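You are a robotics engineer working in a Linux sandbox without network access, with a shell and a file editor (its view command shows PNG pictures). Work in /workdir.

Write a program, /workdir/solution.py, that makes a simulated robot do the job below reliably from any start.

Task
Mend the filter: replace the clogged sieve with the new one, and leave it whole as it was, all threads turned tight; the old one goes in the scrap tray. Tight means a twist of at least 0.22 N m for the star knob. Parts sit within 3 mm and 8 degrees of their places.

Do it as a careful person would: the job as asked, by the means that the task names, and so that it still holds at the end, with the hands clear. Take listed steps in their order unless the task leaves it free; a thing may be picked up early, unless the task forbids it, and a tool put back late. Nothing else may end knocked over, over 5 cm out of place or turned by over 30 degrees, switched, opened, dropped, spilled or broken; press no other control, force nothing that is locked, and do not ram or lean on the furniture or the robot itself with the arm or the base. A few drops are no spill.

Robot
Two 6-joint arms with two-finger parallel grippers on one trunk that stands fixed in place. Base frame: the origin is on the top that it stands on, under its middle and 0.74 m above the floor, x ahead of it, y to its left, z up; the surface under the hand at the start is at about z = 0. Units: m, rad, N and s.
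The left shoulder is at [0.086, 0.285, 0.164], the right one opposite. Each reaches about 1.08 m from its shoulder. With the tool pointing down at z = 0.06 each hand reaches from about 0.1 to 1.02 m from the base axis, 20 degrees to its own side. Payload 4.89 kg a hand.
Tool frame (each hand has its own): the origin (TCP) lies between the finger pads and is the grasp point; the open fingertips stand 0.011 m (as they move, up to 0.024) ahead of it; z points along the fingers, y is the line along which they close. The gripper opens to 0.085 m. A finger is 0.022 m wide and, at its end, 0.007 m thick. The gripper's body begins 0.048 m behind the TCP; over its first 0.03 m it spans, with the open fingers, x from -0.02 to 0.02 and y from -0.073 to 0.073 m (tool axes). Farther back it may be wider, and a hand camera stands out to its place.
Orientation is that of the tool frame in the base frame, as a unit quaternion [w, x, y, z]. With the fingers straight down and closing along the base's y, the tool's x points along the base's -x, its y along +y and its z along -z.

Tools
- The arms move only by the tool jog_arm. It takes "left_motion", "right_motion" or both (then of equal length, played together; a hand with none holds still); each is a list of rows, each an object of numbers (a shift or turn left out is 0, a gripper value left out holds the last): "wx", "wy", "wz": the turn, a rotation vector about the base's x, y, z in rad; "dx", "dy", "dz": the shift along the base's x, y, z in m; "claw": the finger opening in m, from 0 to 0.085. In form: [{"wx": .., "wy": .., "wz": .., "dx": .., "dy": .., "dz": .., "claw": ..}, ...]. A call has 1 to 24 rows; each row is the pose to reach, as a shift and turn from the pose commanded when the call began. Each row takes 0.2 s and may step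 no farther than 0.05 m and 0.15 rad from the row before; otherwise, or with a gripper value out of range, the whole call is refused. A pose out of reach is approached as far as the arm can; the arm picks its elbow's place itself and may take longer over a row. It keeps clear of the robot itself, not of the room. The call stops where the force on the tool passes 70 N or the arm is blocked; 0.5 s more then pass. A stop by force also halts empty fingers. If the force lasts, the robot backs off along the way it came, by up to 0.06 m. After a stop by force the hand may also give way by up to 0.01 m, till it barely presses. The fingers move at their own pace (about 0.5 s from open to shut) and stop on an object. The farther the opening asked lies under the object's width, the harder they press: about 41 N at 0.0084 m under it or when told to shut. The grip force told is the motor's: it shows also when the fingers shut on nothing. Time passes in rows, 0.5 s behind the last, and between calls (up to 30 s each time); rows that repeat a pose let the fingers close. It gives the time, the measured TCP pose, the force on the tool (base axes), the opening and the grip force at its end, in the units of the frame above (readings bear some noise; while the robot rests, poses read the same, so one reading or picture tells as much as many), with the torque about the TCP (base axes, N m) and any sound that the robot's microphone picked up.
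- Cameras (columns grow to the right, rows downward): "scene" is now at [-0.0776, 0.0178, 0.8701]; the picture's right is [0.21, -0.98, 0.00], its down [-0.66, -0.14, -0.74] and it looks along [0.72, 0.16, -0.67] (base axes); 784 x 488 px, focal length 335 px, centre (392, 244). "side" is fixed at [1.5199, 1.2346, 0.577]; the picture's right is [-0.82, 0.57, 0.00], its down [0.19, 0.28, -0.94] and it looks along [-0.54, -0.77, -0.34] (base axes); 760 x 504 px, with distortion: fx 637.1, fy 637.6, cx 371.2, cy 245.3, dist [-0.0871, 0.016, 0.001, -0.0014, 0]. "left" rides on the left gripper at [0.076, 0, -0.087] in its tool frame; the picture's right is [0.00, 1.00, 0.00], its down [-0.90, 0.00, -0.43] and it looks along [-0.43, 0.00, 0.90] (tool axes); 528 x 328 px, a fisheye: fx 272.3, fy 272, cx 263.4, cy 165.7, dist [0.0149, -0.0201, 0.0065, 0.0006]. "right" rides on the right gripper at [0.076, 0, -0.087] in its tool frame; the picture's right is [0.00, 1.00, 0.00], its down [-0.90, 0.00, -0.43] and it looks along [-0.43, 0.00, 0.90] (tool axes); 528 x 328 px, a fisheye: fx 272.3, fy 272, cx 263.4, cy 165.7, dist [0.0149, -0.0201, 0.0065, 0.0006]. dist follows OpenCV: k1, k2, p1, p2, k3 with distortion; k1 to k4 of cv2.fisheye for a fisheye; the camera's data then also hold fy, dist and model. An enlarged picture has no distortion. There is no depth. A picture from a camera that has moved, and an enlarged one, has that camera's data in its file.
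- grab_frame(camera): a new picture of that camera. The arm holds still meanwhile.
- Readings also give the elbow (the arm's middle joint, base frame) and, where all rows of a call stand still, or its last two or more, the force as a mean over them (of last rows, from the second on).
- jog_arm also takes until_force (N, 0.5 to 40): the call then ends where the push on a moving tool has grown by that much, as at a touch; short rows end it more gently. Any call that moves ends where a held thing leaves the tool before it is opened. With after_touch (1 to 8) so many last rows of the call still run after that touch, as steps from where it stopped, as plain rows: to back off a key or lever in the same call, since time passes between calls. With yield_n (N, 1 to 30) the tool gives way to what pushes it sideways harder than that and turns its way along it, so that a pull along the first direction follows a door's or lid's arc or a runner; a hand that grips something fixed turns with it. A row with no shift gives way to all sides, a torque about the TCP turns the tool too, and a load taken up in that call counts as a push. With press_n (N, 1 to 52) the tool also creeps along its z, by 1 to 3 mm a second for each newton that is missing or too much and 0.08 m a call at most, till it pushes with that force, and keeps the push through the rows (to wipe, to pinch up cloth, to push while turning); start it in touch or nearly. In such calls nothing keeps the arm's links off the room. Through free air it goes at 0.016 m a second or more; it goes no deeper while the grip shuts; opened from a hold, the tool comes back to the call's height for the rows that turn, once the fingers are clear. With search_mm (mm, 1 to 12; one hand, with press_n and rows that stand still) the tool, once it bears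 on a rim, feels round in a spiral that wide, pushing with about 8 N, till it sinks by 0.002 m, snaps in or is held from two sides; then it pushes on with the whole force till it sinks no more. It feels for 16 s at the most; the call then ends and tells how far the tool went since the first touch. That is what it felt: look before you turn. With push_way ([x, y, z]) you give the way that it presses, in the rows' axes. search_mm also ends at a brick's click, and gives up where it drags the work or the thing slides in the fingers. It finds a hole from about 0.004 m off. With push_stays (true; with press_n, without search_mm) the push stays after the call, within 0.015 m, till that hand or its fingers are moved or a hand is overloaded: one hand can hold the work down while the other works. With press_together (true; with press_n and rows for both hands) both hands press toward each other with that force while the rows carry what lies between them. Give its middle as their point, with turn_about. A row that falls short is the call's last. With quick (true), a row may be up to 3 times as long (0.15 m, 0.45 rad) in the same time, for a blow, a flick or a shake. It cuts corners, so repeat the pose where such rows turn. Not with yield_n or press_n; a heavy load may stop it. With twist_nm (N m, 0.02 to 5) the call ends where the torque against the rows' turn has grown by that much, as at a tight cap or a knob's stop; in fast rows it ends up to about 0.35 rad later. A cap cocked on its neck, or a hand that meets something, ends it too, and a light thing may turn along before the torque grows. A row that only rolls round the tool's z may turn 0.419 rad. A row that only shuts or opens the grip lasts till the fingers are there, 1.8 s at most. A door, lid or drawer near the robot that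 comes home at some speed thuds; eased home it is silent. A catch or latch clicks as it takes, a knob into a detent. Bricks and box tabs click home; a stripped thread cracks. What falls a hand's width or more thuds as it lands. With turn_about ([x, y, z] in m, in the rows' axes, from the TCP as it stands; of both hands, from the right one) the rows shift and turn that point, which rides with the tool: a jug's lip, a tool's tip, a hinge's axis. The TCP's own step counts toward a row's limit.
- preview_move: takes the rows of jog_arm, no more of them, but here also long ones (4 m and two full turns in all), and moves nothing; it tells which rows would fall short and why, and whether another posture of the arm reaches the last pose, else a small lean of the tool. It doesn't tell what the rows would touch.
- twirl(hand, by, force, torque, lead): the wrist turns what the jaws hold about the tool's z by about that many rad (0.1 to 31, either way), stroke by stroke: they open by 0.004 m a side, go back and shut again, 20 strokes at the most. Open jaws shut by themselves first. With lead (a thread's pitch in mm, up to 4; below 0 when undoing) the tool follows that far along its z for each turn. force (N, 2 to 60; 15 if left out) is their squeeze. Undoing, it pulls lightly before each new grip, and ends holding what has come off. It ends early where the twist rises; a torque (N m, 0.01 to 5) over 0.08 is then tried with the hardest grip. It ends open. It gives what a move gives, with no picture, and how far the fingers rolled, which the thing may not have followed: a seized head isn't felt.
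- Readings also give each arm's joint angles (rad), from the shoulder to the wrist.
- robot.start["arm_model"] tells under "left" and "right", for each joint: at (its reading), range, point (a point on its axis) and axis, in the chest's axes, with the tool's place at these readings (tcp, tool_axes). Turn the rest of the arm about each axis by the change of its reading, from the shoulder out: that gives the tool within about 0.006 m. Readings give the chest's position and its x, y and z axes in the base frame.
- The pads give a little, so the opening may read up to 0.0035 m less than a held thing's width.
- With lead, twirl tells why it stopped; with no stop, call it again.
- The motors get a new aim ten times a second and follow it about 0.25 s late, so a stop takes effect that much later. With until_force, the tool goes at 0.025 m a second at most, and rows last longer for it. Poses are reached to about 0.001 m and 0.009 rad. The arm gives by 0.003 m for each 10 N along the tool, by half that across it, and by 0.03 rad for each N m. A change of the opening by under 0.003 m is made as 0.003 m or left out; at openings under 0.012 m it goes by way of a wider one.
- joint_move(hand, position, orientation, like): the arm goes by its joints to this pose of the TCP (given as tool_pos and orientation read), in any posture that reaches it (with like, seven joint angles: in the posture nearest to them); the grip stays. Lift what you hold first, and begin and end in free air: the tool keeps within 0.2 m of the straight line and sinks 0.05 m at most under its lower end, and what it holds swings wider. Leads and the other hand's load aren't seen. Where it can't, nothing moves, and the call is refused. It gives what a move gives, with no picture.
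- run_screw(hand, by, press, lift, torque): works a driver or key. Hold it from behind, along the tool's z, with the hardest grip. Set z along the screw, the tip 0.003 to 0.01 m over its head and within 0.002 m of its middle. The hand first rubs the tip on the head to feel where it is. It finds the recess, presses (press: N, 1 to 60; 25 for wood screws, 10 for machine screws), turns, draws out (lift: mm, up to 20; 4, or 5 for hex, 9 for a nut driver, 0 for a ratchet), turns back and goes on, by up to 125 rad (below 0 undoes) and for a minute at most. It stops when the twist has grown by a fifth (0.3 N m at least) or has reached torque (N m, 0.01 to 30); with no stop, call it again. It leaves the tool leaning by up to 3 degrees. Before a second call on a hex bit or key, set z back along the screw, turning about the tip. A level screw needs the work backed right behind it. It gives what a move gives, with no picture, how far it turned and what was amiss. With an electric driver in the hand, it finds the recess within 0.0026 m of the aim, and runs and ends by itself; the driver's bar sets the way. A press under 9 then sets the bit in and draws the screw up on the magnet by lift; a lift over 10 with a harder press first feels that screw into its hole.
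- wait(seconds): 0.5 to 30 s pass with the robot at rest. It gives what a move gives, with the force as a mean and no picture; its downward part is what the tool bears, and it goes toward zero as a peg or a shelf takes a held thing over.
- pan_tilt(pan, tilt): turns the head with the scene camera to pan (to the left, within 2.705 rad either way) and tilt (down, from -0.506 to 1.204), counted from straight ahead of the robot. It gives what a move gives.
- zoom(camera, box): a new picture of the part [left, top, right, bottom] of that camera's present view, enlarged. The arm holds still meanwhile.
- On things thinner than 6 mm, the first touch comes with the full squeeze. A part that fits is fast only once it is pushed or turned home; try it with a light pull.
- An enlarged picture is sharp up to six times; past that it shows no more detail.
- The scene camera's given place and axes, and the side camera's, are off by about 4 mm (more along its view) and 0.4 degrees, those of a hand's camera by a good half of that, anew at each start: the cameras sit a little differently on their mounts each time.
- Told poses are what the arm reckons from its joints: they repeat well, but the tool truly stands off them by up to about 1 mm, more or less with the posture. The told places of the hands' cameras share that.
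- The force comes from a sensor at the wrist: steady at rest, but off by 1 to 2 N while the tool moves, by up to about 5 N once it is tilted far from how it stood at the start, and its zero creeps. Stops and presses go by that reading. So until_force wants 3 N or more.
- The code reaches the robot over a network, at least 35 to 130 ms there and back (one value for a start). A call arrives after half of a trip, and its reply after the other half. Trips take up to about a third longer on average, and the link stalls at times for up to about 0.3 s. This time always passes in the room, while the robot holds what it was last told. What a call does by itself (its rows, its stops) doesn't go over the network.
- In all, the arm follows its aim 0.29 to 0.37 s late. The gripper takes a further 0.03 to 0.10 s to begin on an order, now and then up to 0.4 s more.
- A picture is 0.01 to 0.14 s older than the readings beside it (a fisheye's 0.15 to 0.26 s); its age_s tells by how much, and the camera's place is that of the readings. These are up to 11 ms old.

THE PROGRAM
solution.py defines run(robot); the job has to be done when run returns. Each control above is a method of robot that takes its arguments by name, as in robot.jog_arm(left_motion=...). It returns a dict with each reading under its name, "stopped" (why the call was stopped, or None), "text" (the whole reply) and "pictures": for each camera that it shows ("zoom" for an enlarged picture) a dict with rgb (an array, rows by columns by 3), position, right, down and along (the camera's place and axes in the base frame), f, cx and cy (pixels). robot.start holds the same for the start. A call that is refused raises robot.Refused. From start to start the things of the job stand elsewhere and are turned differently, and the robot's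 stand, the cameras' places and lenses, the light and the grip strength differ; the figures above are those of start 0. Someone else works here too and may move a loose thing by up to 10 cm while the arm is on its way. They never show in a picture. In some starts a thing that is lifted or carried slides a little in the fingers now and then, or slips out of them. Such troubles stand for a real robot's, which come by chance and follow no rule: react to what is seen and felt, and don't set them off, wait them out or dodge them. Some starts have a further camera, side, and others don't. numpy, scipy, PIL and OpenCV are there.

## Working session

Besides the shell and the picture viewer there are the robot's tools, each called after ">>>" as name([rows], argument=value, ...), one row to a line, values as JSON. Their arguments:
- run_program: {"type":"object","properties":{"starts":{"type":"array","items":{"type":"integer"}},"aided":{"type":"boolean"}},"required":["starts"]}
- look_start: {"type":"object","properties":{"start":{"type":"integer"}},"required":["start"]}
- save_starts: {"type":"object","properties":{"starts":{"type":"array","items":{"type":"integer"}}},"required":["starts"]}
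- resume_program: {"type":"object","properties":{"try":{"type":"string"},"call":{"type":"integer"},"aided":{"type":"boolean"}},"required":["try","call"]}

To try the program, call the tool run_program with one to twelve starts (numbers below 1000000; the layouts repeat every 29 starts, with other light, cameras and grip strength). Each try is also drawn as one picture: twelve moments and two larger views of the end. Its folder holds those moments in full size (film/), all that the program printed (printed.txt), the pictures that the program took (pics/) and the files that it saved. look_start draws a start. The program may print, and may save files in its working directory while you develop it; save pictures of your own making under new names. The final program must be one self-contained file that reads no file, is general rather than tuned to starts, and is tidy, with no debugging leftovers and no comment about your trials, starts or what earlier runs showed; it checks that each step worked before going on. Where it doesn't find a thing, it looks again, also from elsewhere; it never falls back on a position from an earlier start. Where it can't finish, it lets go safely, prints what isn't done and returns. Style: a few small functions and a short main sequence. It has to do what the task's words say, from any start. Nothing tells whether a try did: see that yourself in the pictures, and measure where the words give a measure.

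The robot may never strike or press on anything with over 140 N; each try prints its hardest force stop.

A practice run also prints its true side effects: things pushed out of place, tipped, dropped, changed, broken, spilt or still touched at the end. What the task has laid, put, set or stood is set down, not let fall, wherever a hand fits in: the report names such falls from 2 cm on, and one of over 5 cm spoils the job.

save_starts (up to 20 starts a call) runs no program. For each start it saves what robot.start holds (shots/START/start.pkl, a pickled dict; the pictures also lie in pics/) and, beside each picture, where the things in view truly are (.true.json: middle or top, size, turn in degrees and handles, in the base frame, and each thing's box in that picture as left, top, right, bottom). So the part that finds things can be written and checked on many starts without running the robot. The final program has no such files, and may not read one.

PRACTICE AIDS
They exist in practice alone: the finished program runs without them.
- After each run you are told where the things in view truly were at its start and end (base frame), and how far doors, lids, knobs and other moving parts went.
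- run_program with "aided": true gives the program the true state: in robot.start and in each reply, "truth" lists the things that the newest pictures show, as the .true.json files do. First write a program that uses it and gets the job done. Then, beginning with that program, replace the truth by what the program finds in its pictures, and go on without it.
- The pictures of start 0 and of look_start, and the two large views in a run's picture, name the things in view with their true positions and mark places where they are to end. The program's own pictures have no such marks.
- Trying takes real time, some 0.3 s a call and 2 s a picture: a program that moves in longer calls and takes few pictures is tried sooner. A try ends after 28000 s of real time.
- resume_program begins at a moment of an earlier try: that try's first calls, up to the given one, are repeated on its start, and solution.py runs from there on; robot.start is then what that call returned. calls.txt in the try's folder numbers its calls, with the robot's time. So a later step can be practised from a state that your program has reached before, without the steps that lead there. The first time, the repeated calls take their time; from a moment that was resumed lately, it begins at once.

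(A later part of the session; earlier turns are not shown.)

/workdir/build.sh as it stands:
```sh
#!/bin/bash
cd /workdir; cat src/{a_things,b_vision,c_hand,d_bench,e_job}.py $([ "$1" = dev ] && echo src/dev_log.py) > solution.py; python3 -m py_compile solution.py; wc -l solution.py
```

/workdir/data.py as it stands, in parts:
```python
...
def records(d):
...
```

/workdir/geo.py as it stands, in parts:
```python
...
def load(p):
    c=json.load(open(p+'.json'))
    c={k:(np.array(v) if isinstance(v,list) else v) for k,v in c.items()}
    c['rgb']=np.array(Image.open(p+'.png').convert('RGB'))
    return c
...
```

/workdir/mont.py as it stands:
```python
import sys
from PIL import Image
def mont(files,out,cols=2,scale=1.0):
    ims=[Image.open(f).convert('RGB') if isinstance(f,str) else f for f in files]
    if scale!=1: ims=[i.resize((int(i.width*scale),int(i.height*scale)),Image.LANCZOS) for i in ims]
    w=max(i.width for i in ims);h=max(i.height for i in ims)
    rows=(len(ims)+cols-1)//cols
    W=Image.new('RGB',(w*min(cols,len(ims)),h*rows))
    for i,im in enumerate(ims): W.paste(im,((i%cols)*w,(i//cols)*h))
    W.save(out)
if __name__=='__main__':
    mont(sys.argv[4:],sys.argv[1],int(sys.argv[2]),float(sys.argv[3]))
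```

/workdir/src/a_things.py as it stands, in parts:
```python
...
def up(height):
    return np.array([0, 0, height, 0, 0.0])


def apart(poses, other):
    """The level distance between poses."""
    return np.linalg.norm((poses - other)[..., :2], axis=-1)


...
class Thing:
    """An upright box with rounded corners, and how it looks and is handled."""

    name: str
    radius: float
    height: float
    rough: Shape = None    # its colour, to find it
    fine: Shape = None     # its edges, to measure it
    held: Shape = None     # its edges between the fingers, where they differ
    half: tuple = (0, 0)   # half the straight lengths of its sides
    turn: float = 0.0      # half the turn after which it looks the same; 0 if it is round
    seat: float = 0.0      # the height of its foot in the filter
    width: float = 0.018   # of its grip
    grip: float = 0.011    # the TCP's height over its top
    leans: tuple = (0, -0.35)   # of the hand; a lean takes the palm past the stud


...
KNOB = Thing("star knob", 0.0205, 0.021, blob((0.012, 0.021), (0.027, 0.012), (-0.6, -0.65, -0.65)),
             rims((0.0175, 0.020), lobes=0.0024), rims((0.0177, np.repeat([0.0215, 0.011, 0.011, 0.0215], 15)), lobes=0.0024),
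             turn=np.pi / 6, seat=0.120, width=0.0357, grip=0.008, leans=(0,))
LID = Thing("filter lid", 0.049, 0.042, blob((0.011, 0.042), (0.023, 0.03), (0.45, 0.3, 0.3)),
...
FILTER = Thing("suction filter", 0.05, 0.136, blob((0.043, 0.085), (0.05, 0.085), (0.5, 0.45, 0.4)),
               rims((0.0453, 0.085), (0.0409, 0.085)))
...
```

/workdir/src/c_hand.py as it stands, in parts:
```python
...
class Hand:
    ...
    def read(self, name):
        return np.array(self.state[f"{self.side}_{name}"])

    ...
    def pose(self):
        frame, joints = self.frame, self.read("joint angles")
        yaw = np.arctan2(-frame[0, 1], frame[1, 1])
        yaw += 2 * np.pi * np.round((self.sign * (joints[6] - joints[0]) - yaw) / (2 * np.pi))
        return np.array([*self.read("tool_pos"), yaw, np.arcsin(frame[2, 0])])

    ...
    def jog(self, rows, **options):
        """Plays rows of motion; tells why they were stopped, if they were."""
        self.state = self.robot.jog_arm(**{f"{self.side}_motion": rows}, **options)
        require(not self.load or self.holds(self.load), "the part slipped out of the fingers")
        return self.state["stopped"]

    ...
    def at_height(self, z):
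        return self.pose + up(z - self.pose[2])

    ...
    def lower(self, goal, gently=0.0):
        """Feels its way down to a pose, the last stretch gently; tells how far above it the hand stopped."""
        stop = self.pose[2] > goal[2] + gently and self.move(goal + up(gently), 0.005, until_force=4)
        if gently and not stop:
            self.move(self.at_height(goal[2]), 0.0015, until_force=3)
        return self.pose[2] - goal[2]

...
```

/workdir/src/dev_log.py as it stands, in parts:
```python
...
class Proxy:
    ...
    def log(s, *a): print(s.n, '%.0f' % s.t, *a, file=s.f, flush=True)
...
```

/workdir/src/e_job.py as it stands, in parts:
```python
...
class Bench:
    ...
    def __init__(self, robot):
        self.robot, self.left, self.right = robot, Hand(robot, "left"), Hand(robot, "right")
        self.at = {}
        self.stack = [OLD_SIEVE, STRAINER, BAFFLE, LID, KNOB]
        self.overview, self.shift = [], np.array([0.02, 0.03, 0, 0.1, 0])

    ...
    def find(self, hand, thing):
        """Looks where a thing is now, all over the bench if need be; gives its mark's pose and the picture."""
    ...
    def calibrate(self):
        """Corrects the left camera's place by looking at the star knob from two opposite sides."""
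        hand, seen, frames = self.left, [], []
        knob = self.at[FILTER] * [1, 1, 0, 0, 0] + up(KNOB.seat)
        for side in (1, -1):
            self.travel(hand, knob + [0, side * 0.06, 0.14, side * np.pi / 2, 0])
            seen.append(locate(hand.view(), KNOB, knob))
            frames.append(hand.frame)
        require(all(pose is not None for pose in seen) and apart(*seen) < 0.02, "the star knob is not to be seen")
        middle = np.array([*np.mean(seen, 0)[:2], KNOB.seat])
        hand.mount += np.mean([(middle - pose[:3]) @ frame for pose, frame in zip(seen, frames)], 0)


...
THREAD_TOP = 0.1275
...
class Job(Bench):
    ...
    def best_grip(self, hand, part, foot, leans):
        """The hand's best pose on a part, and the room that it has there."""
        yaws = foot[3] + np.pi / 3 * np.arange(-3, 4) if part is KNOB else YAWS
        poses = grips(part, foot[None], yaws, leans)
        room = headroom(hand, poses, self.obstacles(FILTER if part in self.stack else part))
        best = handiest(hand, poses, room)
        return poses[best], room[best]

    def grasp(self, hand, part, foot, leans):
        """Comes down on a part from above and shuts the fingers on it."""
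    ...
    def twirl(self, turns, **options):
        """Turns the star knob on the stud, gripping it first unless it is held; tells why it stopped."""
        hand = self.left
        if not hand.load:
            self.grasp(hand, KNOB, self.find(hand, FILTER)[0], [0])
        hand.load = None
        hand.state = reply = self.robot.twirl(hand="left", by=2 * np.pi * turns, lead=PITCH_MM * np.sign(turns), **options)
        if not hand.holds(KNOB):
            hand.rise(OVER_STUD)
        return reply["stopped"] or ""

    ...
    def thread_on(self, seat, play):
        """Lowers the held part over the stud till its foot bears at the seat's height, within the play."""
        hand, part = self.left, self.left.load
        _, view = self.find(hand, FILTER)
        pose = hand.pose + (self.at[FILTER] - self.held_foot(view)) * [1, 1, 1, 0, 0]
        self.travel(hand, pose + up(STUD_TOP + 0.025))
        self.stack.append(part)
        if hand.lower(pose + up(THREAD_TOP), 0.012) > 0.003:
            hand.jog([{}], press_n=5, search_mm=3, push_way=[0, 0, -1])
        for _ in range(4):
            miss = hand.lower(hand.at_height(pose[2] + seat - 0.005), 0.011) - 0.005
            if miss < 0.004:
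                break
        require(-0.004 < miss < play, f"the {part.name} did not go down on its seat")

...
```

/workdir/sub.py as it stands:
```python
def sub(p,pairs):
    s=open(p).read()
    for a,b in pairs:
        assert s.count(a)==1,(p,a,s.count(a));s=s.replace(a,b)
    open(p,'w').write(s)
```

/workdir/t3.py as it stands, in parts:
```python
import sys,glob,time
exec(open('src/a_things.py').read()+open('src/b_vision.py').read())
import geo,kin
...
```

```bash
cd /workdir && python3 stats.py 020 | cut -c1-200 | grep -v "^('loc'" ; grep -h leant runs/020*/log.txt | head -3 | cut -c1-250; for s in 93 116; do grep -B5 -A9 "SETBACK the part slipped" runs/020_start$s/log.txt | grep -v ">> " | cut -c1-150; echo; done; grep -c OK m3.txt; grep -v OK m3.txt | cut -c1-130
```

```text
020_start101 new sieve 152 462 SEARCH l 1 [0.8575 0.2074 0.1211] [-2.09   0.356 -0.   ] [-2.2, 4.2, 2.1] 0.01 0.0181
020_start101 splash baffle 227 587 SEARCH l 1 [0.8583 0.2096 0.1134] [-1.751  0.006  0.002] [0.9, 1.0, 0.7] 0.04 0.0181 row 1 (left hand): it sank and bears again, or is held from two sides {'the left
020_start101 264 640 LOC star knob [ 0.8485  0.3319 -0.007   2.855   0.    ] [0.68, 0.65, 0.68] moved 73 err [ 3.5 -0.1 -7.5] tilt 0
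020_start116 new sieve 152 453 SEARCH l 1 [0.8589 0.2112 0.1271] [ 2.091  0.349 -0.007] [-3.8, 2.9, 0.7] 0.08 0.018
020_start117 17 26 LOC star knob None [0.78, 0.48, 0.48, 0.78, 0.48, 0.48]  true (array([0.86  , 0.21  , 0.1205]), 0)
020_start118 242 584 LOC filter lid None [0.15, 0.18, 0.18, 0.56, 0.24, 0.24]  true (array([0.726, 0.036, 0.   ]), 0)
020_start121 new sieve 160 483 SEARCH l 1 [0.8568 0.2126 0.1123] [2.444 0.359 0.009] [0.4, -0.7, 0.2] 0.03 0.0178
020_start124 new sieve 145 420 SEARCH l 1 [0.8571 0.2125 0.1129] [2.444 0.342 0.004] [-0.5, -1.7, 0.3] -0.12 0.018
020_start124 splash baffle 186 488 SEARCH l 1 [0.8582 0.2105 0.1136] [ 2.452 -0.001 -0.004] [1.1, 0.4, 0.2] -0.02 0.018 row 1 (left hand): it sank and bears again, or is held from two sides {'the left
020_start125 coarse strainer 170 502 SEARCH l 1 [0.8584 0.209  0.0977] [2.09 0.   0.  ] [2.8, 2.3, 1.7] 0.01 0.0179
020_start125 187 528 LOC splash baffle [0.656  0.0392 0.0019 2.0944 0.    ] [0.14, 0.25, 0.29, 0.97, 0.68, 0.69] moved 94 err [0.  0.2 1.9] tilt 0
020_start128 new sieve 143 408 SEARCH l 1 [0.8576 0.2117 0.1129] [2.095 0.353 0.001] [-2.0, -1.1, 0.8] 0.13 0.0181
020_start129 155 465 LOC new sieve [0.9465 0.0407 0.0011 0.6981 0.    ] [0.24, 0.37, 0.37, 0.6, 0.72, 0.72] moved 62 err [0.5 0.7 1.1] tilt 0
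020_start129 coarse strainer 215 583 SEARCH l 1 [0.858  0.2105 0.0944] [ 2.099  0.002 -0.004] [-0.6, 0.3, 0.3] 0.02 0.0182 row 1 (left hand): it sank and bears again, or is held from two sides {'the l
020_start93 coarse strainer 181 509 SEARCH l 1 [0.8572 0.2097 0.0974] [-2.099 -0.007  0.005] [0.2, -1.7, 1.5] 0.0 0.018 row 1 (left hand): it sank and bears again, or is held from two sides {'the left
leaflet 12 min [0.53] max [0.66] mean [0.61]
('held', 'coarse strainer') 12 min [-1.1  -0.6  -3.3   0.69 -1.5  -0.7   0.3 ] max [0.5  0.8  2.3  0.74 0.3  0.9  2.4 ] mean [-0.26  0.01  0.84  0.72 -0.33  0.09  1.16]
('held', 'filter lid') 13 min [-0.9  -0.8  -0.5   0.59 -1.2  -0.6   0.2 ] max [0.9  0.6  2.5  0.67 0.3  1.3  2.5 ] mean [-0.12 -0.05  1.01  0.64 -0.2   0.28  1.25]
('held', 'new sieve') 13 min [-0.6  -0.9  -2.4   0.73 -0.1  -1.3   0.1 ] max [1.7  0.7  2.1  0.77 1.5  1.   2.1 ] mean [ 0.35 -0.04  0.95  0.75  0.65 -0.05  1.01]
('held', 'splash baffle') 13 min [-1.   -0.6  -7.7   0.68 -1.1  -1.    0.1 ] max [0.3  0.8  1.4  0.75 0.8  1.1  2.  ] mean [-0.15 -0.05 -0.43  0.71 -0.17  0.18  0.85]
('held', 'star knob') 11 min [-1.2  -0.5  -3.1   0.72 -2.2  -0.8  -1.2 ] max [0.5  1.2  0.9  0.79 0.9  1.6  1.2 ] mean [-0.39  0.15 -0.52  0.76 -0.55  0.25  0.19]
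('low', '0.011', 'coarse strainer') 15 min [4.1] max [52.2] mean [12.52]
('low', '0.011', 'filter lid') 20 min [5.5] max [37.4] mean [15.41]
('low', '0.011', 'new sieve') 16 min [5.4] max [40.5] mean [14.1]
('low', '0.011', 'splash baffle') 17 min [5.6] max [33.6] mean [12.38]
('low', '0.011', 'star knob') 11 min [3.8] max [6.1] mean [5.05]
('low', '0.012', 'coarse strainer') 12 min [-0.3] max [6.6] mean [1.5]
('low', '0.012', 'filter lid') 13 min [-0.4] max [0.3] mean [-0.07]
('low', '0.012', 'new sieve') 13 min [-0.6] max [6.2] mean [2.27]
('low', '0.012', 'splash baffle') 13 min [-0.6] max [5.8] mean [0.9]
('low', '0.012', 'star knob') 11 min [-0.4] max [6.8] mean [3.11]
('low', '0.016', '') 68 min [5.] max [8.5] mean [6.3]
('search', 'coarse strainer') 3 min [ -2.1  -0.9 -45.2] max [0.  0.2 0. ] mean [ -0.77  -0.23 -15.5 ]
('search', 'new sieve') 5 min [0 0 0] max [0 0 0] mean [0. 0. 0.]
('search', 'splash baffle') 2 min [-0.9 -0.5 -0.1] max [-0.3 -0.2  0. ] mean [-0.6  -0.35 -0.05]
('search', 'star knob') 6 min [-2.3 -1.1 -5.8] max [0.  0.1 0. ] mean [-0.95 -0.37 -3.55]
72 297 jog l 3 [0.8591 0.2091 0.1856] [ 2.441 -0.001 -0.002] [-0.5, -0.8, 0.1] 0.0 0.0452  
73 300 jog l 11 [0.8591 0.2096 0.1305] [2.441 0.006 0.004] [-0.2, -0.8, 0.5] -0.01 0.0452  
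73 300 low -0.5 0.0
74 302 jog l 1 [0.8591 0.2096 0.1308] [2.441 0.006 0.004] [-0.8, -1.0, 1.5] -0.01 0.0301  
75 304 jog l 9 [0.8594 0.2095 0.2119] [ 2.441  0.001 -0.003] [-0.1, -1.1, 0.3] 0.0 0.0 row 9 (left hand): the held thing left the tool 
75 304 SETBACK the part slipped out of the fingers
76 305 jog r 1 [ 0.4496 -0.4502  0.4496] [0.    0.    0.002] [0.8, 0.7, -0.9] 0.0 0.0121  
77 307 jog l 1 [0.8595 0.2095 0.2117] [ 2.441 -0.001 -0.002] [-0.1, -1.2, -0.1] -0.01 0.0121  
78 308 jog l 2 [0.859  0.2094 0.2303] [ 2.441 -0.001 -0.002] [-0.4, -0.8, 0.2] -0.01 0.0121  
79 310 jog l 2 [0.8133 0.2476 0.2397] [ 2.441  0.004 -0.001] [0.0, -0.7, 0.6] 0.0 0.0121  
80 310 jog l 1 [0.8133 0.2476 0.2396] [ 2.441 -0.001 -0.002] [0.0, -0.8, 0.4] 0.0 0.0121  
81 310 LOC filter lid [0.8587 0.2087 0.0776 0.5187 0.    ] [0.93, 0.7, 0.7] moved 1 err [-0.3 -1.3 -0.4] tilt 0

190 507 jog l 2 [0.86   0.2092 0.196 ] [2.093 0.001 0.002] [-0.4, 0.9, -0.5] 0.02 0.018  
191 508 jog l 4 [0.8591 0.2086 0.1756] [ 2.093  0.003 -0.006] [-0.1, 0.2, -1.0] 0.01 0.018  
192 510 jog l 8 [0.8593 0.2087 0.1647] [2.093 0.004 0.002] [-0.5, 0.2, 0.0] 0.02 0.018  
192 510 low 0.5 0.012
193 513 jog l 8 [0.8592 0.2089 0.1326] [ 2.09   0.002 -0.001] [-2.3, -0.6, -1.0] -0.03 0.0079 row 8 (left hand): TOUCH 
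193 513 SETBACK the part slipped out of the fingers
194 514 jog r 1 [ 0.45   -0.4504  0.4497] [-0.     0.004 -0.002] [-0.3, 0.3, 0.0] 0.01 0.0119  
195 515 jog l 1 [0.8593 0.2093 0.1336] [ 2.09   0.003 -0.002] [-0.4, 0.4, -0.8] 0.02 0.0194  
196 518 jog l 10 [0.8591 0.2088 0.2299] [ 2.09   0.003 -0.002] [0.0, 0.4, 0.2] 0.0 0.0194  
197 519 jog l 2 [0.8295 0.2621 0.2398] [ 2.093  0.004 -0.   ] [0.0, 0.5, 0.7] 0.02 0.0194  
198 520 jog l 1 [0.8296 0.2618 0.2397] [2.093 0.003 0.001] [0.1, 0.4, 0.4] 0.02 0.0194  
199 520 LOC suction filter [ 0.8593  0.2099 -0.0007 -0.5427  0.    ] [0.89, 0.87, 0.87] moved 1 err [ 0.3 -0.1 -0.7] tilt 0

87
8 8 new sieve [0.96 0.1 ] 0.025 0.126 REC 'Setback: there is no room to take the new sieve.\nThe new sieve is in, '
48 19 star knob [0.96 0.35] 0.015 0.109 REC 'Setback: there is no room to take the star knob.\nThe new sieve is in, '
53 24 new sieve [ 0.88 -0.1 ] 0.054 0.187 REC 'Setback: there is no room to take the new sieve.\nThe new sieve is in, '
82 24 new sieve [ 0.92 -0.05] 0.051 0.187 REC 'Setback: there is no room to take the new sieve.\nThe new sieve is in, '
85 27 new sieve [ 0.86 -0.05] 0.032 0.042 REC 'Setback: there is no room to take the new sieve.\nThe new sieve is in, '
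```

```bash
cd /workdir && grep -B14 -A12 "did not go down" runs/020_start101/log.txt | grep -v ">> " | cut -c1-170; echo; grep -B14 -A12 "did not go down" runs/020_start118/log.txt | grep -v ">> " | cut -c1-170
```

```text
148 444 HELD new sieve [ 0.2 -0.9  2. ] [0.74] err [ 0.3 -0.7  1.4] tilt 0
149 445 jog l 3 [0.8581 0.2077 0.2178] [-2.092  0.35   0.005] [0.4, 0.2, -0.3] 0.01 0.0181  
150 447 jog l 4 [0.8587 0.2069 0.1982] [-2.094  0.353 -0.008] [1.1, 0.6, 0.2] 0.07 0.0181  
151 449 jog l 9 [0.858  0.2072 0.1921] [-2.092  0.353 -0.   ] [-0.2, 0.9, 1.1] 0.02 0.0181 row 7 (left hand): TOUCH 
151 449 low 6.2 0.012
152 462 SEARCH l 1 [0.8575 0.2074 0.1211] [-2.09   0.356 -0.   ] [-2.2, 4.2, 2.1] 0.01 0.0181  
153 463 jog l 9 [0.8576 0.2075 0.1078] [-2.092  0.355  0.001] [-0.1, 0.7, -0.4] 0.04 0.0181 row 5 (left hand): TOUCH 
153 463 low 40.4 0.011
154 464 jog l 6 [0.8576 0.2075 0.1079] [-2.092  0.355  0.001] [0.5, 1.2, -0.6] 0.05 0.0181 row 2 (left hand): TOUCH 
154 464 low 40.5 0.011
155 466 jog l 6 [0.8574 0.2075 0.102 ] [-2.092  0.355  0.001] [0.2, 1.3, -0.3] 0.02 0.0181 row 3 (left hand): TOUCH 
155 466 low 34.6 0.011
156 466 jog l 5 [0.8574 0.2075 0.1013] [-2.092  0.355  0.001] [0.1, 1.2, -0.6] 0.04 0.0181 row 2 (left hand): TOUCH 
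156 466 low 33.9 0.011
156 466 SETBACK the new sieve did not go down on its seat
157 468 jog r 1 [ 0.4495 -0.4502  0.4493] [0. 0. 0.] [-0.5, 0.6, -0.2] 0.01 0.012  
158 471 jog l 13 [0.8579 0.207  0.2302] [-2.092  0.355  0.001] [0.7, 1.3, -0.3] 0.01 0.0181  
159 475 jog l 4 [0.8421 0.1497 0.2377] [-2.522  0.351  0.005] [1.5, 1.3, 0.3] 0.02 0.0181  
160 477 jog l 4 [0.8171 0.0612 0.2185] [-2.14   0.352 -0.007] [0.8, 1.6, 0.2] 0.02 0.0181  
161 478 jog l 3 [0.7751 0.0396 0.111 ] [-2.09   0.355  0.001] [0.8, 0.9, 0.4] 0.04 0.0181  
162 480 jog l 9 [0.7741 0.0396 0.0698] [-2.09   0.347  0.004] [0.5, 0.9, 0.6] 0.01 0.0181  
163 483 jog l 11 [0.7742 0.0396 0.0599] [-2.09   0.347  0.004] [1.0, 1.3, 1.1] 0.03 0.0181 row 10 (left hand): TOUCH 
163 483 low 5.6 0.016
164 484 jog l 1 [0.7742 0.0396 0.0598] [-2.09   0.347  0.004] [1.2, 1.5, 0.3] 0.05 0.03  

212 538 LOC suction filter [ 0.8584  0.2099  0.0005 -0.5475  0.    ] [0.73, 0.76, 0.76] moved 0 err [ 0.4 -0.1  0.5] tilt 0
212 538 HELD filter lid [-0.7 -0.3  1.2] [0.59] err [ 0.3 -0.6  1.7] tilt 0
213 540 jog l 2 [0.8579 0.2121 0.2106] [2.097 0.005 0.004] [0.4, 0.0, -0.9] 0.02 0.03  
214 542 jog l 4 [0.8585 0.2087 0.1918] [ 2.099  0.01  -0.003] [-0.1, 0.1, -0.6] 0.0 0.03  
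215 545 jog l 9 [0.8587 0.2086 0.1792] [ 2.099  0.01  -0.003] [-0.2, 0.1, -0.3] 0.05 0.03  
215 545 low -0.0 0.012
216 547 jog l 9 [0.8587 0.2089 0.1621] [2.097 0.006 0.006] [0.0, 0.7, -0.7] 0.01 0.03 row 6 (left hand): TOUCH 
216 547 low 37.4 0.011
217 548 jog l 6 [0.8585 0.2088 0.162 ] [ 2.097  0.004 -0.   ] [-0.3, 0.9, -0.4] 0.0 0.03 row 2 (left hand): TOUCH 
217 548 low 37.3 0.011
218 549 jog l 6 [0.8587 0.2088 0.162 ] [ 2.097  0.004 -0.   ] [0.0, 0.7, -0.2] 0.02 0.03 row 2 (left hand): TOUCH 
218 549 low 37.3 0.011
219 550 jog l 6 [0.8586 0.2089 0.1619] [ 2.097  0.004 -0.   ] [-0.1, 1.4, 0.5] 0.02 0.03 row 2 (left hand): TOUCH 
219 550 low 37.2 0.011
219 550 SETBACK the filter lid did not go down on its seat
220 551 jog r 1 [ 0.4505 -0.4504  0.449 ] [0. 0. 0.] [-0.9, 0.0, -0.3] -0.04 0.012  
221 553 jog l 7 [0.8584 0.2088 0.2289] [2.097 0.004 0.002] [0.0, 0.0, -0.9] 0.03 0.03  
222 556 jog l 2 [0.8375 0.1693 0.2518] [ 1.939  0.004 -0.001] [0.2, 0.1, -0.8] 0.01 0.03  
223 558 jog l 3 [0.7898 0.1337 0.2333] [ 1.678  0.006 -0.005] [0.1, 0.2, -0.7] 0.01 0.03  
224 559 jog l 4 [0.7158 0.1261 0.1027] [ 2.099 -0.004  0.005] [-0.2, 0.1, -0.9] 0.01 0.03  
225 561 jog l 8 [0.7166 0.1259 0.0635] [ 2.099 -0.001 -0.002] [0.1, 0.0, -0.5] 0.02 0.03  
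226 564 jog l 11 [0.717  0.1258 0.0535] [ 2.099  0.001 -0.003] [-0.2, -0.1, 0.5] 0.02 0.03 row 9 (left hand): TOUCH 
226 564 low 6.5 0.016
227 565 jog l 1 [0.717  0.1258 0.0535] [ 2.099  0.001 -0.003] [-0.1, -0.1, 0.2] 0.02 0.042  
```

```bash
cd /workdir && awk '/missed the star/{f=1} f' runs/020_start101/log.txt | cut -c1-150 | sed -n 5,32p; grep -E "LOC|scores" runs/020_start117/log.txt | head -6 | cut -c1-150; grep -E "HELD splash" runs/020_start116/log.txt | cut -c1-150;  grep -c OK m3.txt; grep FAIL m3.txt | cut -c1-130
```

```text
261 638 >> screw_on
261 638 >> take star knob
261 638 >> bring_near star knob
261 638 >> pick star knob
262 639 jog l 3 [0.832  0.3211 0.161 ] [-0.348 -0.002 -0.002] [0.1, 0.0, -0.1] 0.04 0.012  
263 640 jog l 1 [0.832  0.3212 0.1612] [-0.348 -0.004 -0.001] [0.3, 0.0, 0.1] 0.04 0.012  
264 640 LOC star knob [ 0.8485  0.3319 -0.007   2.855   0.    ] [0.68, 0.65, 0.68] moved 73 err [ 3.5 -0.1 -7.5] tilt 0
265 642 jog l 2 [0.9047 0.3111 0.1608] [-0.348  0.003  0.008] [0.2, -0.1, -0.7] 0.03 0.012  
266 643 jog l 1 [0.905  0.3115 0.1611] [-0.348  0.001  0.006] [0.2, 0.2, -0.4] 0.02 0.012  
267 643 LOC star knob [ 0.8447  0.333  -0.0011  2.8406  0.    ] [0.9, 0.69, 0.69] moved 4 err [-0.3  1.  -1.5] tilt 0
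267 643 >> grasp star knob
267 643 SETBACK there is no room to take the star knob
267 643 >> recover
268 645 jog l 7 [0.9048 0.3111 0.2298] [-0.348  0.005 -0.005] [0.2, -0.8, -0.6] 0.01 0.012  
268 645 >> screw_on
268 645 >> take star knob
268 645 >> bring_near star knob
268 645 >> pick star knob
269 646 jog l 2 [0.9012 0.3129 0.1609] [-0.348 -0.002 -0.002] [0.2, -0.5, 0.2] 0.05 0.012  
270 647 jog l 1 [0.901  0.3127 0.1609] [-0.348 -0.002 -0.002] [0.4, 0.1, 0.3] 0.06 0.012  
271 647 LOC star knob [ 0.8448  0.3328 -0.0007  2.8454  0.    ] [0.89, 0.69, 0.69] moved 0 err [-0.2  0.8 -1.2] tilt 0
271 647 >> grasp star knob
271 647 SETBACK there is no room to take the star knob
271 647 >> recover
272 650 jog l 7 [0.9011 0.3124 0.2296] [-0.348 -0.002 -0.002] [0.0, -0.3, -0.6] 0.02 0.012  
272 650 >> screw_on
272 650 >> take star knob
272 650 >> bring_near star knob
17 26 other scores [0.65]
17 26 LOC star knob None [0.78, 0.48, 0.48, 0.78, 0.48, 0.48]  true (array([0.86  , 0.21  , 0.1205]), 0)
29 42 LOC star knob [0.8576 0.2093 0.1149 0.5283 0.    ] [0.97, 0.81, 0.87] moved 8 err [-2.4 -0.7 -5.6] tilt 0
32 45 LOC star knob [0.8579 0.2085 0.1147 0.5235 0.    ] [0.96, 0.82, 0.87] moved 1 err [-2.1 -1.5 -5.8] tilt 0
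36 53 LOC star knob [0.8605 0.2113 0.1144 0.5235 0.    ] [0.96, 0.81, 0.86] moved 4 err [ 0.5  1.3 -6.1] tilt 0
40 63 LOC new sieve [1.0026 0.015  0.0019 0.     0.    ] [0.77, 0.83, 0.84] moved 20 err [-0.4  1.   1.9] tilt 0
189 505 HELD splash baffle [ 0.2 -0.3 -7.7] [0.69] err [-0.8  0.   0.3] tilt 0
207 531 HELD splash baffle [ 0.1 -0.3 -1.6] [0.7] err [-0.6 -0.1  0.2] tilt 1
105
```

```bash
cd /workdir && cat > pic.py <<'E'
import sys
exec(open('data.py').read())
ims=[]
for a in sys.argv[1:]:
    d,n=a.split(':');R=records('runs/'+d);r=[r for r in R if r['n']==int(n)][0];ims.append(Image.open(r['file'][:-5]+'.png').convert('RGB').resize((440,440)))
W=Image.new('RGB',(440*len(ims),440))
for i,m in enumerate(ims): W.paste(m,(440*i,0))
W.save('view/a.png')
E
python3 pic.py 020_start117:17 020_start101:264 020_start129:155
```

```text
(no output)
```

View /workdir/view/a.png

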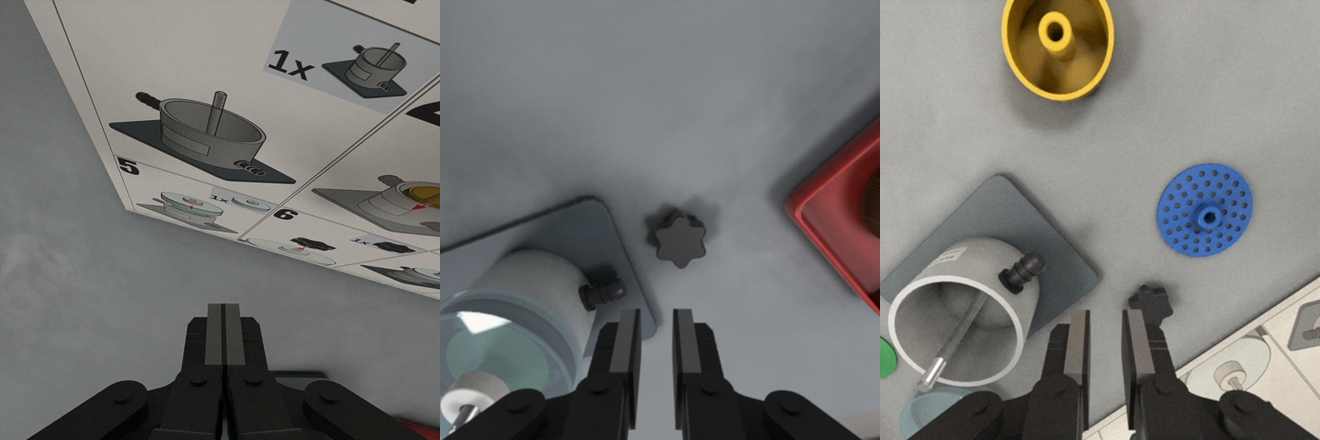

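```bash
cd /workdir && cat > slides.py <<'E'
import sys,glob,re
num=lambda s:[float(x) for x in re.findall(r'-?\d+\.?\d*(?:e-?\d+)?',s)]
for f in sorted(sum((glob.glob(f'runs/{p}_start*/log.txt') for p in sys.argv[1:]),[])):
    out=[];part='';h=None;big=False;last=None
    for l in open(f):
        w=l.split()
        if len(w)<4: continue
        if w[2]=='>>' and w[3]=='grasp': part=w[-1][:3] if w[-1]!='sieve' else w[-2][:3]
        m=re.search(r'HELD (\D+?) \[(.*?)\].*err \[(.*?)\]',l)
        if m:
            h=num(m[2])[2]-num(m[3])[2];x=num(m[2])[0]-num(m[3])[0];out.append(f'{part}:H{-h:.0f}'+(f'(x{x:.0f})' if abs(x)>1.5 else ''));big|=h<-2
        if w[2]=='low' and w[4]=='0.016': v=float(w[3])-6.2;out.append(f'{part}:{v:.0f}');big|=v>2
        if w[2]=='low' and w[4]=='0.011' and float(w[3])<20: v=float(w[3])-6.2;out.append(f'+{v:.0f}');big|=v>2.5
        if 'slipped' in l: out.append(f'{part}:OUT');big=True
    if big: print(f.split('/')[1],' '.join(out).replace('-0','0').replace(' +','+'))
E
python3 slides.py 014 015 020
```

```text
014_start62 new:0 kno:0 lid:0 baf:1 str:1 clo:-1 new:H0+4+0 str:H0+0 baf:H0+0 lid:H1+0 kno:H0+-2
014_start68 new:1 kno:0 lid:0 baf:1 str:0 clo:0 new:H0+-1 str:H1+8+-1 baf:H1+-1 lid:H0+-2 kno:H0+-4
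014_start78 new:OUT kno:3 lid:0 baf:1 str:-1 clo:0 new:H1+0 str:H1(x2)+0 baf:H1+0 lid:H0+0 kno:H3+-3
014_start80 kno:1 lid:0 baf:1 str:0 clo:0 new:H8(x2)+0 str:0 str:0 str:0 str:-1 str:8 str:0
015_start101 kno:-1 lid:1 baf:1 str:0 clo:1 new:H0+0 str:H1+10+6+4 str:1
015_start106 new:-1 kno:-1 lid:0 baf:2 str:0 clo:0 new:H3(x2)+0 str:H1+1 baf:H1+0 lid:H-1+4+4+4+4 lid:3 lid:H0+0 kno:H-1+-2
015_start107 new:3 kno:0 lid:0 baf:1 str:0 clo:-1 new:H0+0 str:H0+0 baf:H4+5+5+5+5 baf:10 baf:H7+0 lid:H0+0 kno:H0+-1
015_start112 new:0 kno:4 lid:0 baf:1 str:-1 clo:1 new:H0+0 str:H0+0 baf:H1+0 lid:H1+0 kno:H4+-1
015_start93 kno:-1 lid:2 baf:1 str:0
015_start97 new:-1 kno:0 lid:0 baf:0 str:-1 clo:1 new:H0+0 str:H-1+-1 baf:H0+-1 lid:OUT lid:H0+0 kno:H1+-2
020_start116 kno:0 lid:-1 baf:2 str:0 clo:0 new:H0+2 str:H0+-1 baf:H8 baf:OUT baf:H2+0 lid:H1+2 kno:H0+-2
020_start119 new:0 kno:0 lid:0 baf:0 str:0 clo:0 new:H0+0 str:H0(x2)+0 baf:H0+0 lid:H0+8+0 kno:H0(x2)+0
020_start125 kno:-1 lid:-1 baf:0 str:0 clo:-1 new:H4+1 str:H-1+3+3 baf:H1+0 lid:H0+1 kno:H4+-1
020_start129 new:0 kno:1 lid:0 baf:0 str:0 clo:0 new:0 new:H0+1 str:H0+0 baf:H0+0 lid:H0+9+5+5 kno:H0+0
020_start93 kno:0 lid:OUT lid:2 baf:1 str:1 clo:0 new:H0+-1 str:H4+-2 baf:H1+9+1 lid:H0+-1 kno:H1+-1
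```

```bash
cd /workdir && for s in 129 124; do python3 - <<E
import pickle
R=pickle.load(open('runs/020_start$s/recs.pkl','rb'))
V={r['n']:r for r in R if r['kind']=='view'}
o=[]
for r in R:
    if r['kind']=='measure' and r['found'] is not None and r['thing'] in('star knob','suction filter','filter lid') and abs(r['found'][0]-.86)<.01 and abs(r['found'][1]-.21)<.01:
        t=V[r['n']]['truth'].get(r['thing']);f=V[r['n']]['truth'].get('suction filter',{})
        o.append(f"{r['n']}:{r['thing'][-4:]} {t['centre'][0]*1000:.0f},{t['centre'][1]*1000:.0f},{t['centre'][2]*1000:.0f} y{f.get('yaw')}")
print(' | '.join(o))
E
done; awk '/>> screw_on/{f=1} f' runs/020_start129/log.txt | grep -E "twi|SEARCH" | cut -c1-330; grep -h "twi" runs/020_start*/log.txt | grep -i torque | sed 's/.*\] \[/[/' | cut -c1-260 | head -12
```

```text
17:knob 860,210,131 y90.0 | 20:knob 860,210,131 y90.0 | 24:knob 860,210,131 y90.0 | 42:knob 860,210,131 y90.0 | 51:knob 859,210,133 y90.0 | 60:knob 859,210,136 y90.0 | 78: lid 858,210,99 y90.0 | 93:lter 858,210,67 y90.0 | 108:lter 858,210,67 y90.0 | 125:lter 858,210,67 y90.0 | 189:lter 858,210,67 y90.0 | 211:lter 858,210,67 y90.0 | 229:lter 858,210,67 y90.0 | 251:lter 858,210,67 y90.0 | 276: lid 859,210,99 y90.0 | 286:knob 858,210,136 y90.0 | 295:knob 857,210,133 y90.0 | 304:knob 857,210,131 y90.0 | 313:knob 855,210,131 y90.0
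17:knob 860,210,131 y90.0 | 20:knob 860,210,131 y90.0 | 24:knob 860,210,131 y90.0 | 27:knob 860,210,131 y90.0 | 36:knob 859,210,133 y90.0 | 45:knob 859,210,136 y90.0 | 63: lid 859,210,99 y90.0 | 78:lter 859,210,67 y90.0 | 95:lter 859,210,67 y90.0 | 110:lter 859,210,67 y90.0 | 141:lter 859,210,67 y90.0 | 162:lter 859,210,67 y90.0 | 182:lter 859,210,67 y90.0 | 202:lter 859,210,67 y90.0 | 224: lid 859,211,99 y90.0 | 234:knob 859,210,136 y90.0 | 243:knob 858,210,133 y90.0 | 252:knob 858,210,131 y90.0 | 261:knob 857,210,131 y90.0
280 677 SEARCH l 1 [0.858  0.2105 0.1563] [1.049 0.003 0.002] [0.3, 0.2, 0.5] 0.03 0.0356 row 1 (left hand): it sank and bears again, or is held from two sides {'the left tool went since the first touch': [-0.0023, -0.0002, -0.0058]}
282 721 twi l 0 [0.8577 0.2099 0.1542] [-2.096  0.005 -0.013] [-0.6, -0.4, -0.5] 0.01 0.0541  {'fingers rolled': 12.566, 'strokes': 5}
291 785 twi l 0 [0.857  0.2103 0.1531] [-2.097 -0.002 -0.001] [-0.1, -0.3, -0.5] 0.01 0.0541  {'fingers rolled': 12.566, 'strokes': 5}
300 846 twi l 0 [0.8562 0.2102 0.151 ] [-2.097 -0.007 -0.004] [0.1, 0.2, -0.5] 0.01 0.0541  {'fingers rolled': 12.566, 'strokes': 5}
309 869 twi l 0 [0.8553 0.2109 0.1501] [-2.23  -0.006  0.004] [-0.2, 0.3, -0.3] 0.01 0.0545 the twist at the wrist rose to the torque asked for {'fingers rolled': 0.0, 'strokes': 2}
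[0.5, 0.9, -0.5] 0.01 0.0544 the twist at the wrist rose to the torque asked for {'fingers rolled': 0.0, 'strokes': 2}
[0.0, 0.4, 0.1] 0.0 0.0542 the twist at the wrist rose to the torque asked for {'fingers rolled': 0.0, 'strokes': 2}
[0.2, -0.3, -0.2] 0.02 0.0544 the twist at the wrist rose to the torque asked for {'fingers rolled': 0.017, 'strokes': 2}
[-0.8, -0.2, 0.4] -0.01 0.054 the twist at the wrist rose to the torque asked for {'fingers rolled': 0.0, 'strokes': 2}
[-0.1, -0.2, -0.3] 0.01 0.0539 the twist at the wrist rose to the torque asked for {'fingers rolled': 0.122, 'strokes': 2}
[0.3, 0.5, -0.3] -0.01 0.054 the twist at the wrist rose to the torque asked for {'fingers rolled': 0.0, 'strokes': 2}
[-0.4, 0.8, 0.0] 0.02 0.0543 the twist at the wrist rose to the torque asked for {'fingers rolled': 0.0, 'strokes': 2}
[-0.1, 0.0, -0.4] 0.03 0.0543 the twist at the wrist rose to the torque asked for {'fingers rolled': 0.0, 'strokes': 2}
[-0.9, -0.9, -0.3] 0.01 0.054 the twist at the wrist rose to the torque asked for {'fingers rolled': 0.017, 'strokes': 2}
[-0.2, 0.3, -0.3] 0.01 0.0545 the twist at the wrist rose to the torque asked for {'fingers rolled': 0.0, 'strokes': 2}
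[-0.6, -0.6, 1.0] 0.0 0.0544 the twist at the wrist rose to the torque asked for {'fingers rolled': 0.0, 'strokes': 2}
```

```bash
cd /workdir && for s in 129 124 93; do awk '/>> screw_on/{f=1} f' runs/020_start$s/log.txt | grep -B3 -E "twi|LOC" | grep -E "twi|LOC|jog l 1 .*0\.03[4-7]" | cut -c1-125 | tail -11; echo; done
```

```text
282 721 twi l 0 [0.8577 0.2099 0.1542] [-2.096  0.005 -0.013] [-0.6, -0.4, -0.5] 0.01 0.0541  {'fingers rolled': 12.566, 'str
286 724 LOC star knob [0.8575 0.2104 0.126  0.     0.    ] [0.99, 0.75, 0.84] moved 2 err [-0.5  0.4  0.5] tilt 0
290 734 jog l 1 [0.8576 0.2106 0.1551] [-2.099  0.001  0.003] [0.9, -2.6, 1.6] 0.02 0.0356  
291 785 twi l 0 [0.857  0.2103 0.1531] [-2.097 -0.002 -0.001] [-0.1, -0.3, -0.5] 0.01 0.0541  {'fingers rolled': 12.566, 'str
295 789 LOC star knob [0.8575 0.2105 0.1231 0.     0.    ] [0.99, 0.82, 0.84] moved 0 err [0.5 0.5 0.6] tilt 0
299 795 jog l 1 [0.8567 0.2105 0.1531] [-2.09   0.001  0.003] [-1.0, 0.5, 2.6] 0.02 0.036  
300 846 twi l 0 [0.8562 0.2102 0.151 ] [-2.097 -0.007 -0.004] [0.1, 0.2, -0.5] 0.01 0.0541  {'fingers rolled': 12.566, 'strok
304 849 LOC star knob [0.8565 0.2107 0.1207 0.0096 0.    ] [0.98, 0.84, 0.84] moved 1 err [-0.5  0.7  0.2] tilt 0
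308 857 jog l 1 [0.8562 0.2106 0.15  ] [-2.08   0.005 -0.004] [1.4, 0.0, 0.0] -0.05 0.036  
309 869 twi l 0 [0.8553 0.2109 0.1501] [-2.23  -0.006  0.004] [-0.2, 0.3, -0.3] 0.01 0.0545 the twist at the wrist rose to th
313 872 LOC star knob [ 0.8555  0.2108  0.1205 -0.1585  0.    ] [0.98, 0.84, 0.85] moved 1 err [0.5 0.8 0. ] tilt 0

230 591 twi l 0 [0.8591 0.2099 0.1547] [-1.742 -0.006 -0.008] [0.5, 0.6, -0.4] 0.0 0.054  {'fingers rolled': 12.566, 'strokes
234 594 LOC star knob [ 0.8588  0.2099  0.1258 -0.706   0.    ] [0.98, 0.78, 0.86] moved 1 err [-0.2 -0.1  0.3] tilt 0
238 600 jog l 1 [0.8585 0.2097 0.1552] [-1.752  0.002  0.001] [1.7, -0.2, -0.1] 0.02 0.036  
239 651 twi l 0 [0.8584 0.2101 0.1534] [-1.745 -0.009  0.005] [0.3, 0.2, -0.9] -0.02 0.054  {'fingers rolled': 12.566, 'strok
243 654 LOC star knob [ 0.8585  0.2099  0.1228 -0.7012  0.    ] [0.98, 0.84, 0.86] moved 0 err [ 0.5 -0.1  0.3] tilt 0
247 660 jog l 1 [0.8584 0.2093 0.1523] [-1.746  0.001 -0.002] [0.7, -0.1, 2.9] -0.01 0.036  
248 711 twi l 0 [0.8574 0.2095 0.1501] [-1.742 -0.     0.013] [1.0, 0.5, -1.2] -0.02 0.054  {'fingers rolled': 12.566, 'strok
252 715 LOC star knob [ 0.8579  0.2098  0.1203 -0.7012  0.    ] [0.98, 0.86, 0.86] moved 1 err [-0.1 -0.2 -0.2] tilt 0
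256 721 jog l 1 [0.8578 0.2101 0.1504] [-1.751  0.003 -0.   ] [1.9, 0.2, 0.3] 0.0 0.036  
257 734 twi l 0 [0.8574 0.21   0.1504] [-1.907  0.003 -0.   ] [0.3, 0.5, -0.3] -0.01 0.054 the twist at the wrist rose to the
261 737 LOC star knob [ 0.8572  0.2097  0.1202 -0.879   0.    ] [0.99, 0.86, 0.86] moved 1 err [ 0.2 -0.3 -0.3] tilt 0

245 649 twi l 0 [0.8568 0.209  0.1547] [-2.085 -0.006  0.01 ] [-0.6, -0.7, 0.6] 0.0 0.0544  {'fingers rolled': 12.566, 'strok
249 652 LOC star knob [0.8576 0.2097 0.1249 1.0567 0.    ] [0.97, 0.81, 0.86] moved 2 err [ 0.6 -0.3 -0.6] tilt 0
253 661 jog l 1 [0.8575 0.21   0.1545] [-2.085 -0.004 -0.   ] [-0.3, -0.6, 0.8] 0.02 0.036  
254 712 twi l 0 [0.8575 0.2096 0.1528] [-2.076 -0.001 -0.01 ] [-1.0, -0.4, 0.8] -0.01 0.0544  {'fingers rolled': 12.566, 'str
258 715 LOC star knob [0.8573 0.2094 0.1221 1.0711 0.    ] [0.97, 0.85, 0.87] moved 0 err [ 0.3 -0.6 -0.4] tilt 0
262 722 jog l 1 [0.8573 0.2095 0.1519] [-2.071  0.004 -0.002] [-4.9, -0.6, 1.4] -0.01 0.0356  
263 775 twi l 0 [0.8563 0.2098 0.1504] [-2.068  0.006  0.01 ] [-0.9, -0.6, 0.7] -0.01 0.0544  {'fingers rolled': 12.566, 'str
267 779 LOC star knob [0.8568 0.2098 0.1198 1.0807 0.    ] [0.96, 0.86, 0.86] moved 1 err [ 0.8 -0.2 -0.7] tilt 0
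271 786 jog l 1 [0.8562 0.2099 0.1488] [-2.062  0.    -0.004] [0.3, -0.2, 0.8] 0.01 0.0356  
272 798 twi l 0 [0.8563 0.2103 0.1488] [-2.226 -0.004  0.   ] [-0.6, -0.6, 1.0] 0.0 0.0544 the twist at the wrist rose to the
276 802 LOC star knob [0.8562 0.21   0.1196 0.8982 0.    ] [0.97, 0.86, 0.86] moved 1 err [ 0.2  0.  -0.9] tilt 0
```

```bash
cd /workdir && python3 - <<'E'
from sub import sub
sub('src/a_things.py',[("grip: float = 0.011 ","grip: float = 0.009 "),("width=0.0357, grip=0.008","width=0.0357, grip=0.005")])
sub('src/e_job.py',[
("foot[3] + np.pi / 3 * np.arange(-3, 4) if","foot[3] % (np.pi / 3) + np.pi / 3 * np.arange(-3, 3) if"),
("""        if hand.lower(pose + up(THREAD_TOP), 0.012) > 0.003:
            hand.jog([{}], press_n=5, search_mm=3, push_way=[0, 0, -1])
        for _ in range(4):
            miss = hand.lower(hand.at_height(pose[2] + seat - 0.005), 0.011) - 0.005
            if miss < 0.004:
                break
""","""        caught = hand.lower(pose + up(THREAD_TOP), 0.012) > 0.003
        for _ in range(4):
            if caught:
                hand.jog([{}], press_n=5, search_mm=3, push_way=[0, 0, -1])
            miss = hand.lower(hand.at_height(pose[2] + seat - 0.005), 0.011) - 0.005
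            caught = miss > play
            if not caught:
                break
"""),
("""            self.grasp(hand, KNOB, self.find(hand, FILTER)[0], [0])
""","""            knob, _ = self.find(hand, FILTER)
            if apart(knob, self.home) < 0.003:   # the grip draws the loose filter back to its place
                knob[:2] = self.home[:2]
            self.grasp(hand, KNOB, knob, [0])
"""),
("""        middle = np.array([*np.mean(seen, 0)[:2], KNOB.seat])
        hand.mount += np.mean([(middle - pose[:3]) @ frame""","""        self.home = np.array([*np.mean(seen, 0)[:2], KNOB.seat, 0, 0])
        hand.mount += np.mean([(self.home - pose)[:3] @ frame"""),
("        self.at = {}\n        self.stack","        self.at, self.home = {}, None\n        self.stack"),
])
E
./build.sh dev; grep -c OK m3.txt; grep FAIL m3.txt | cut -c1-130; wc -l m3.txt
```

```text
813 solution.py
110
116 m3.txt
```

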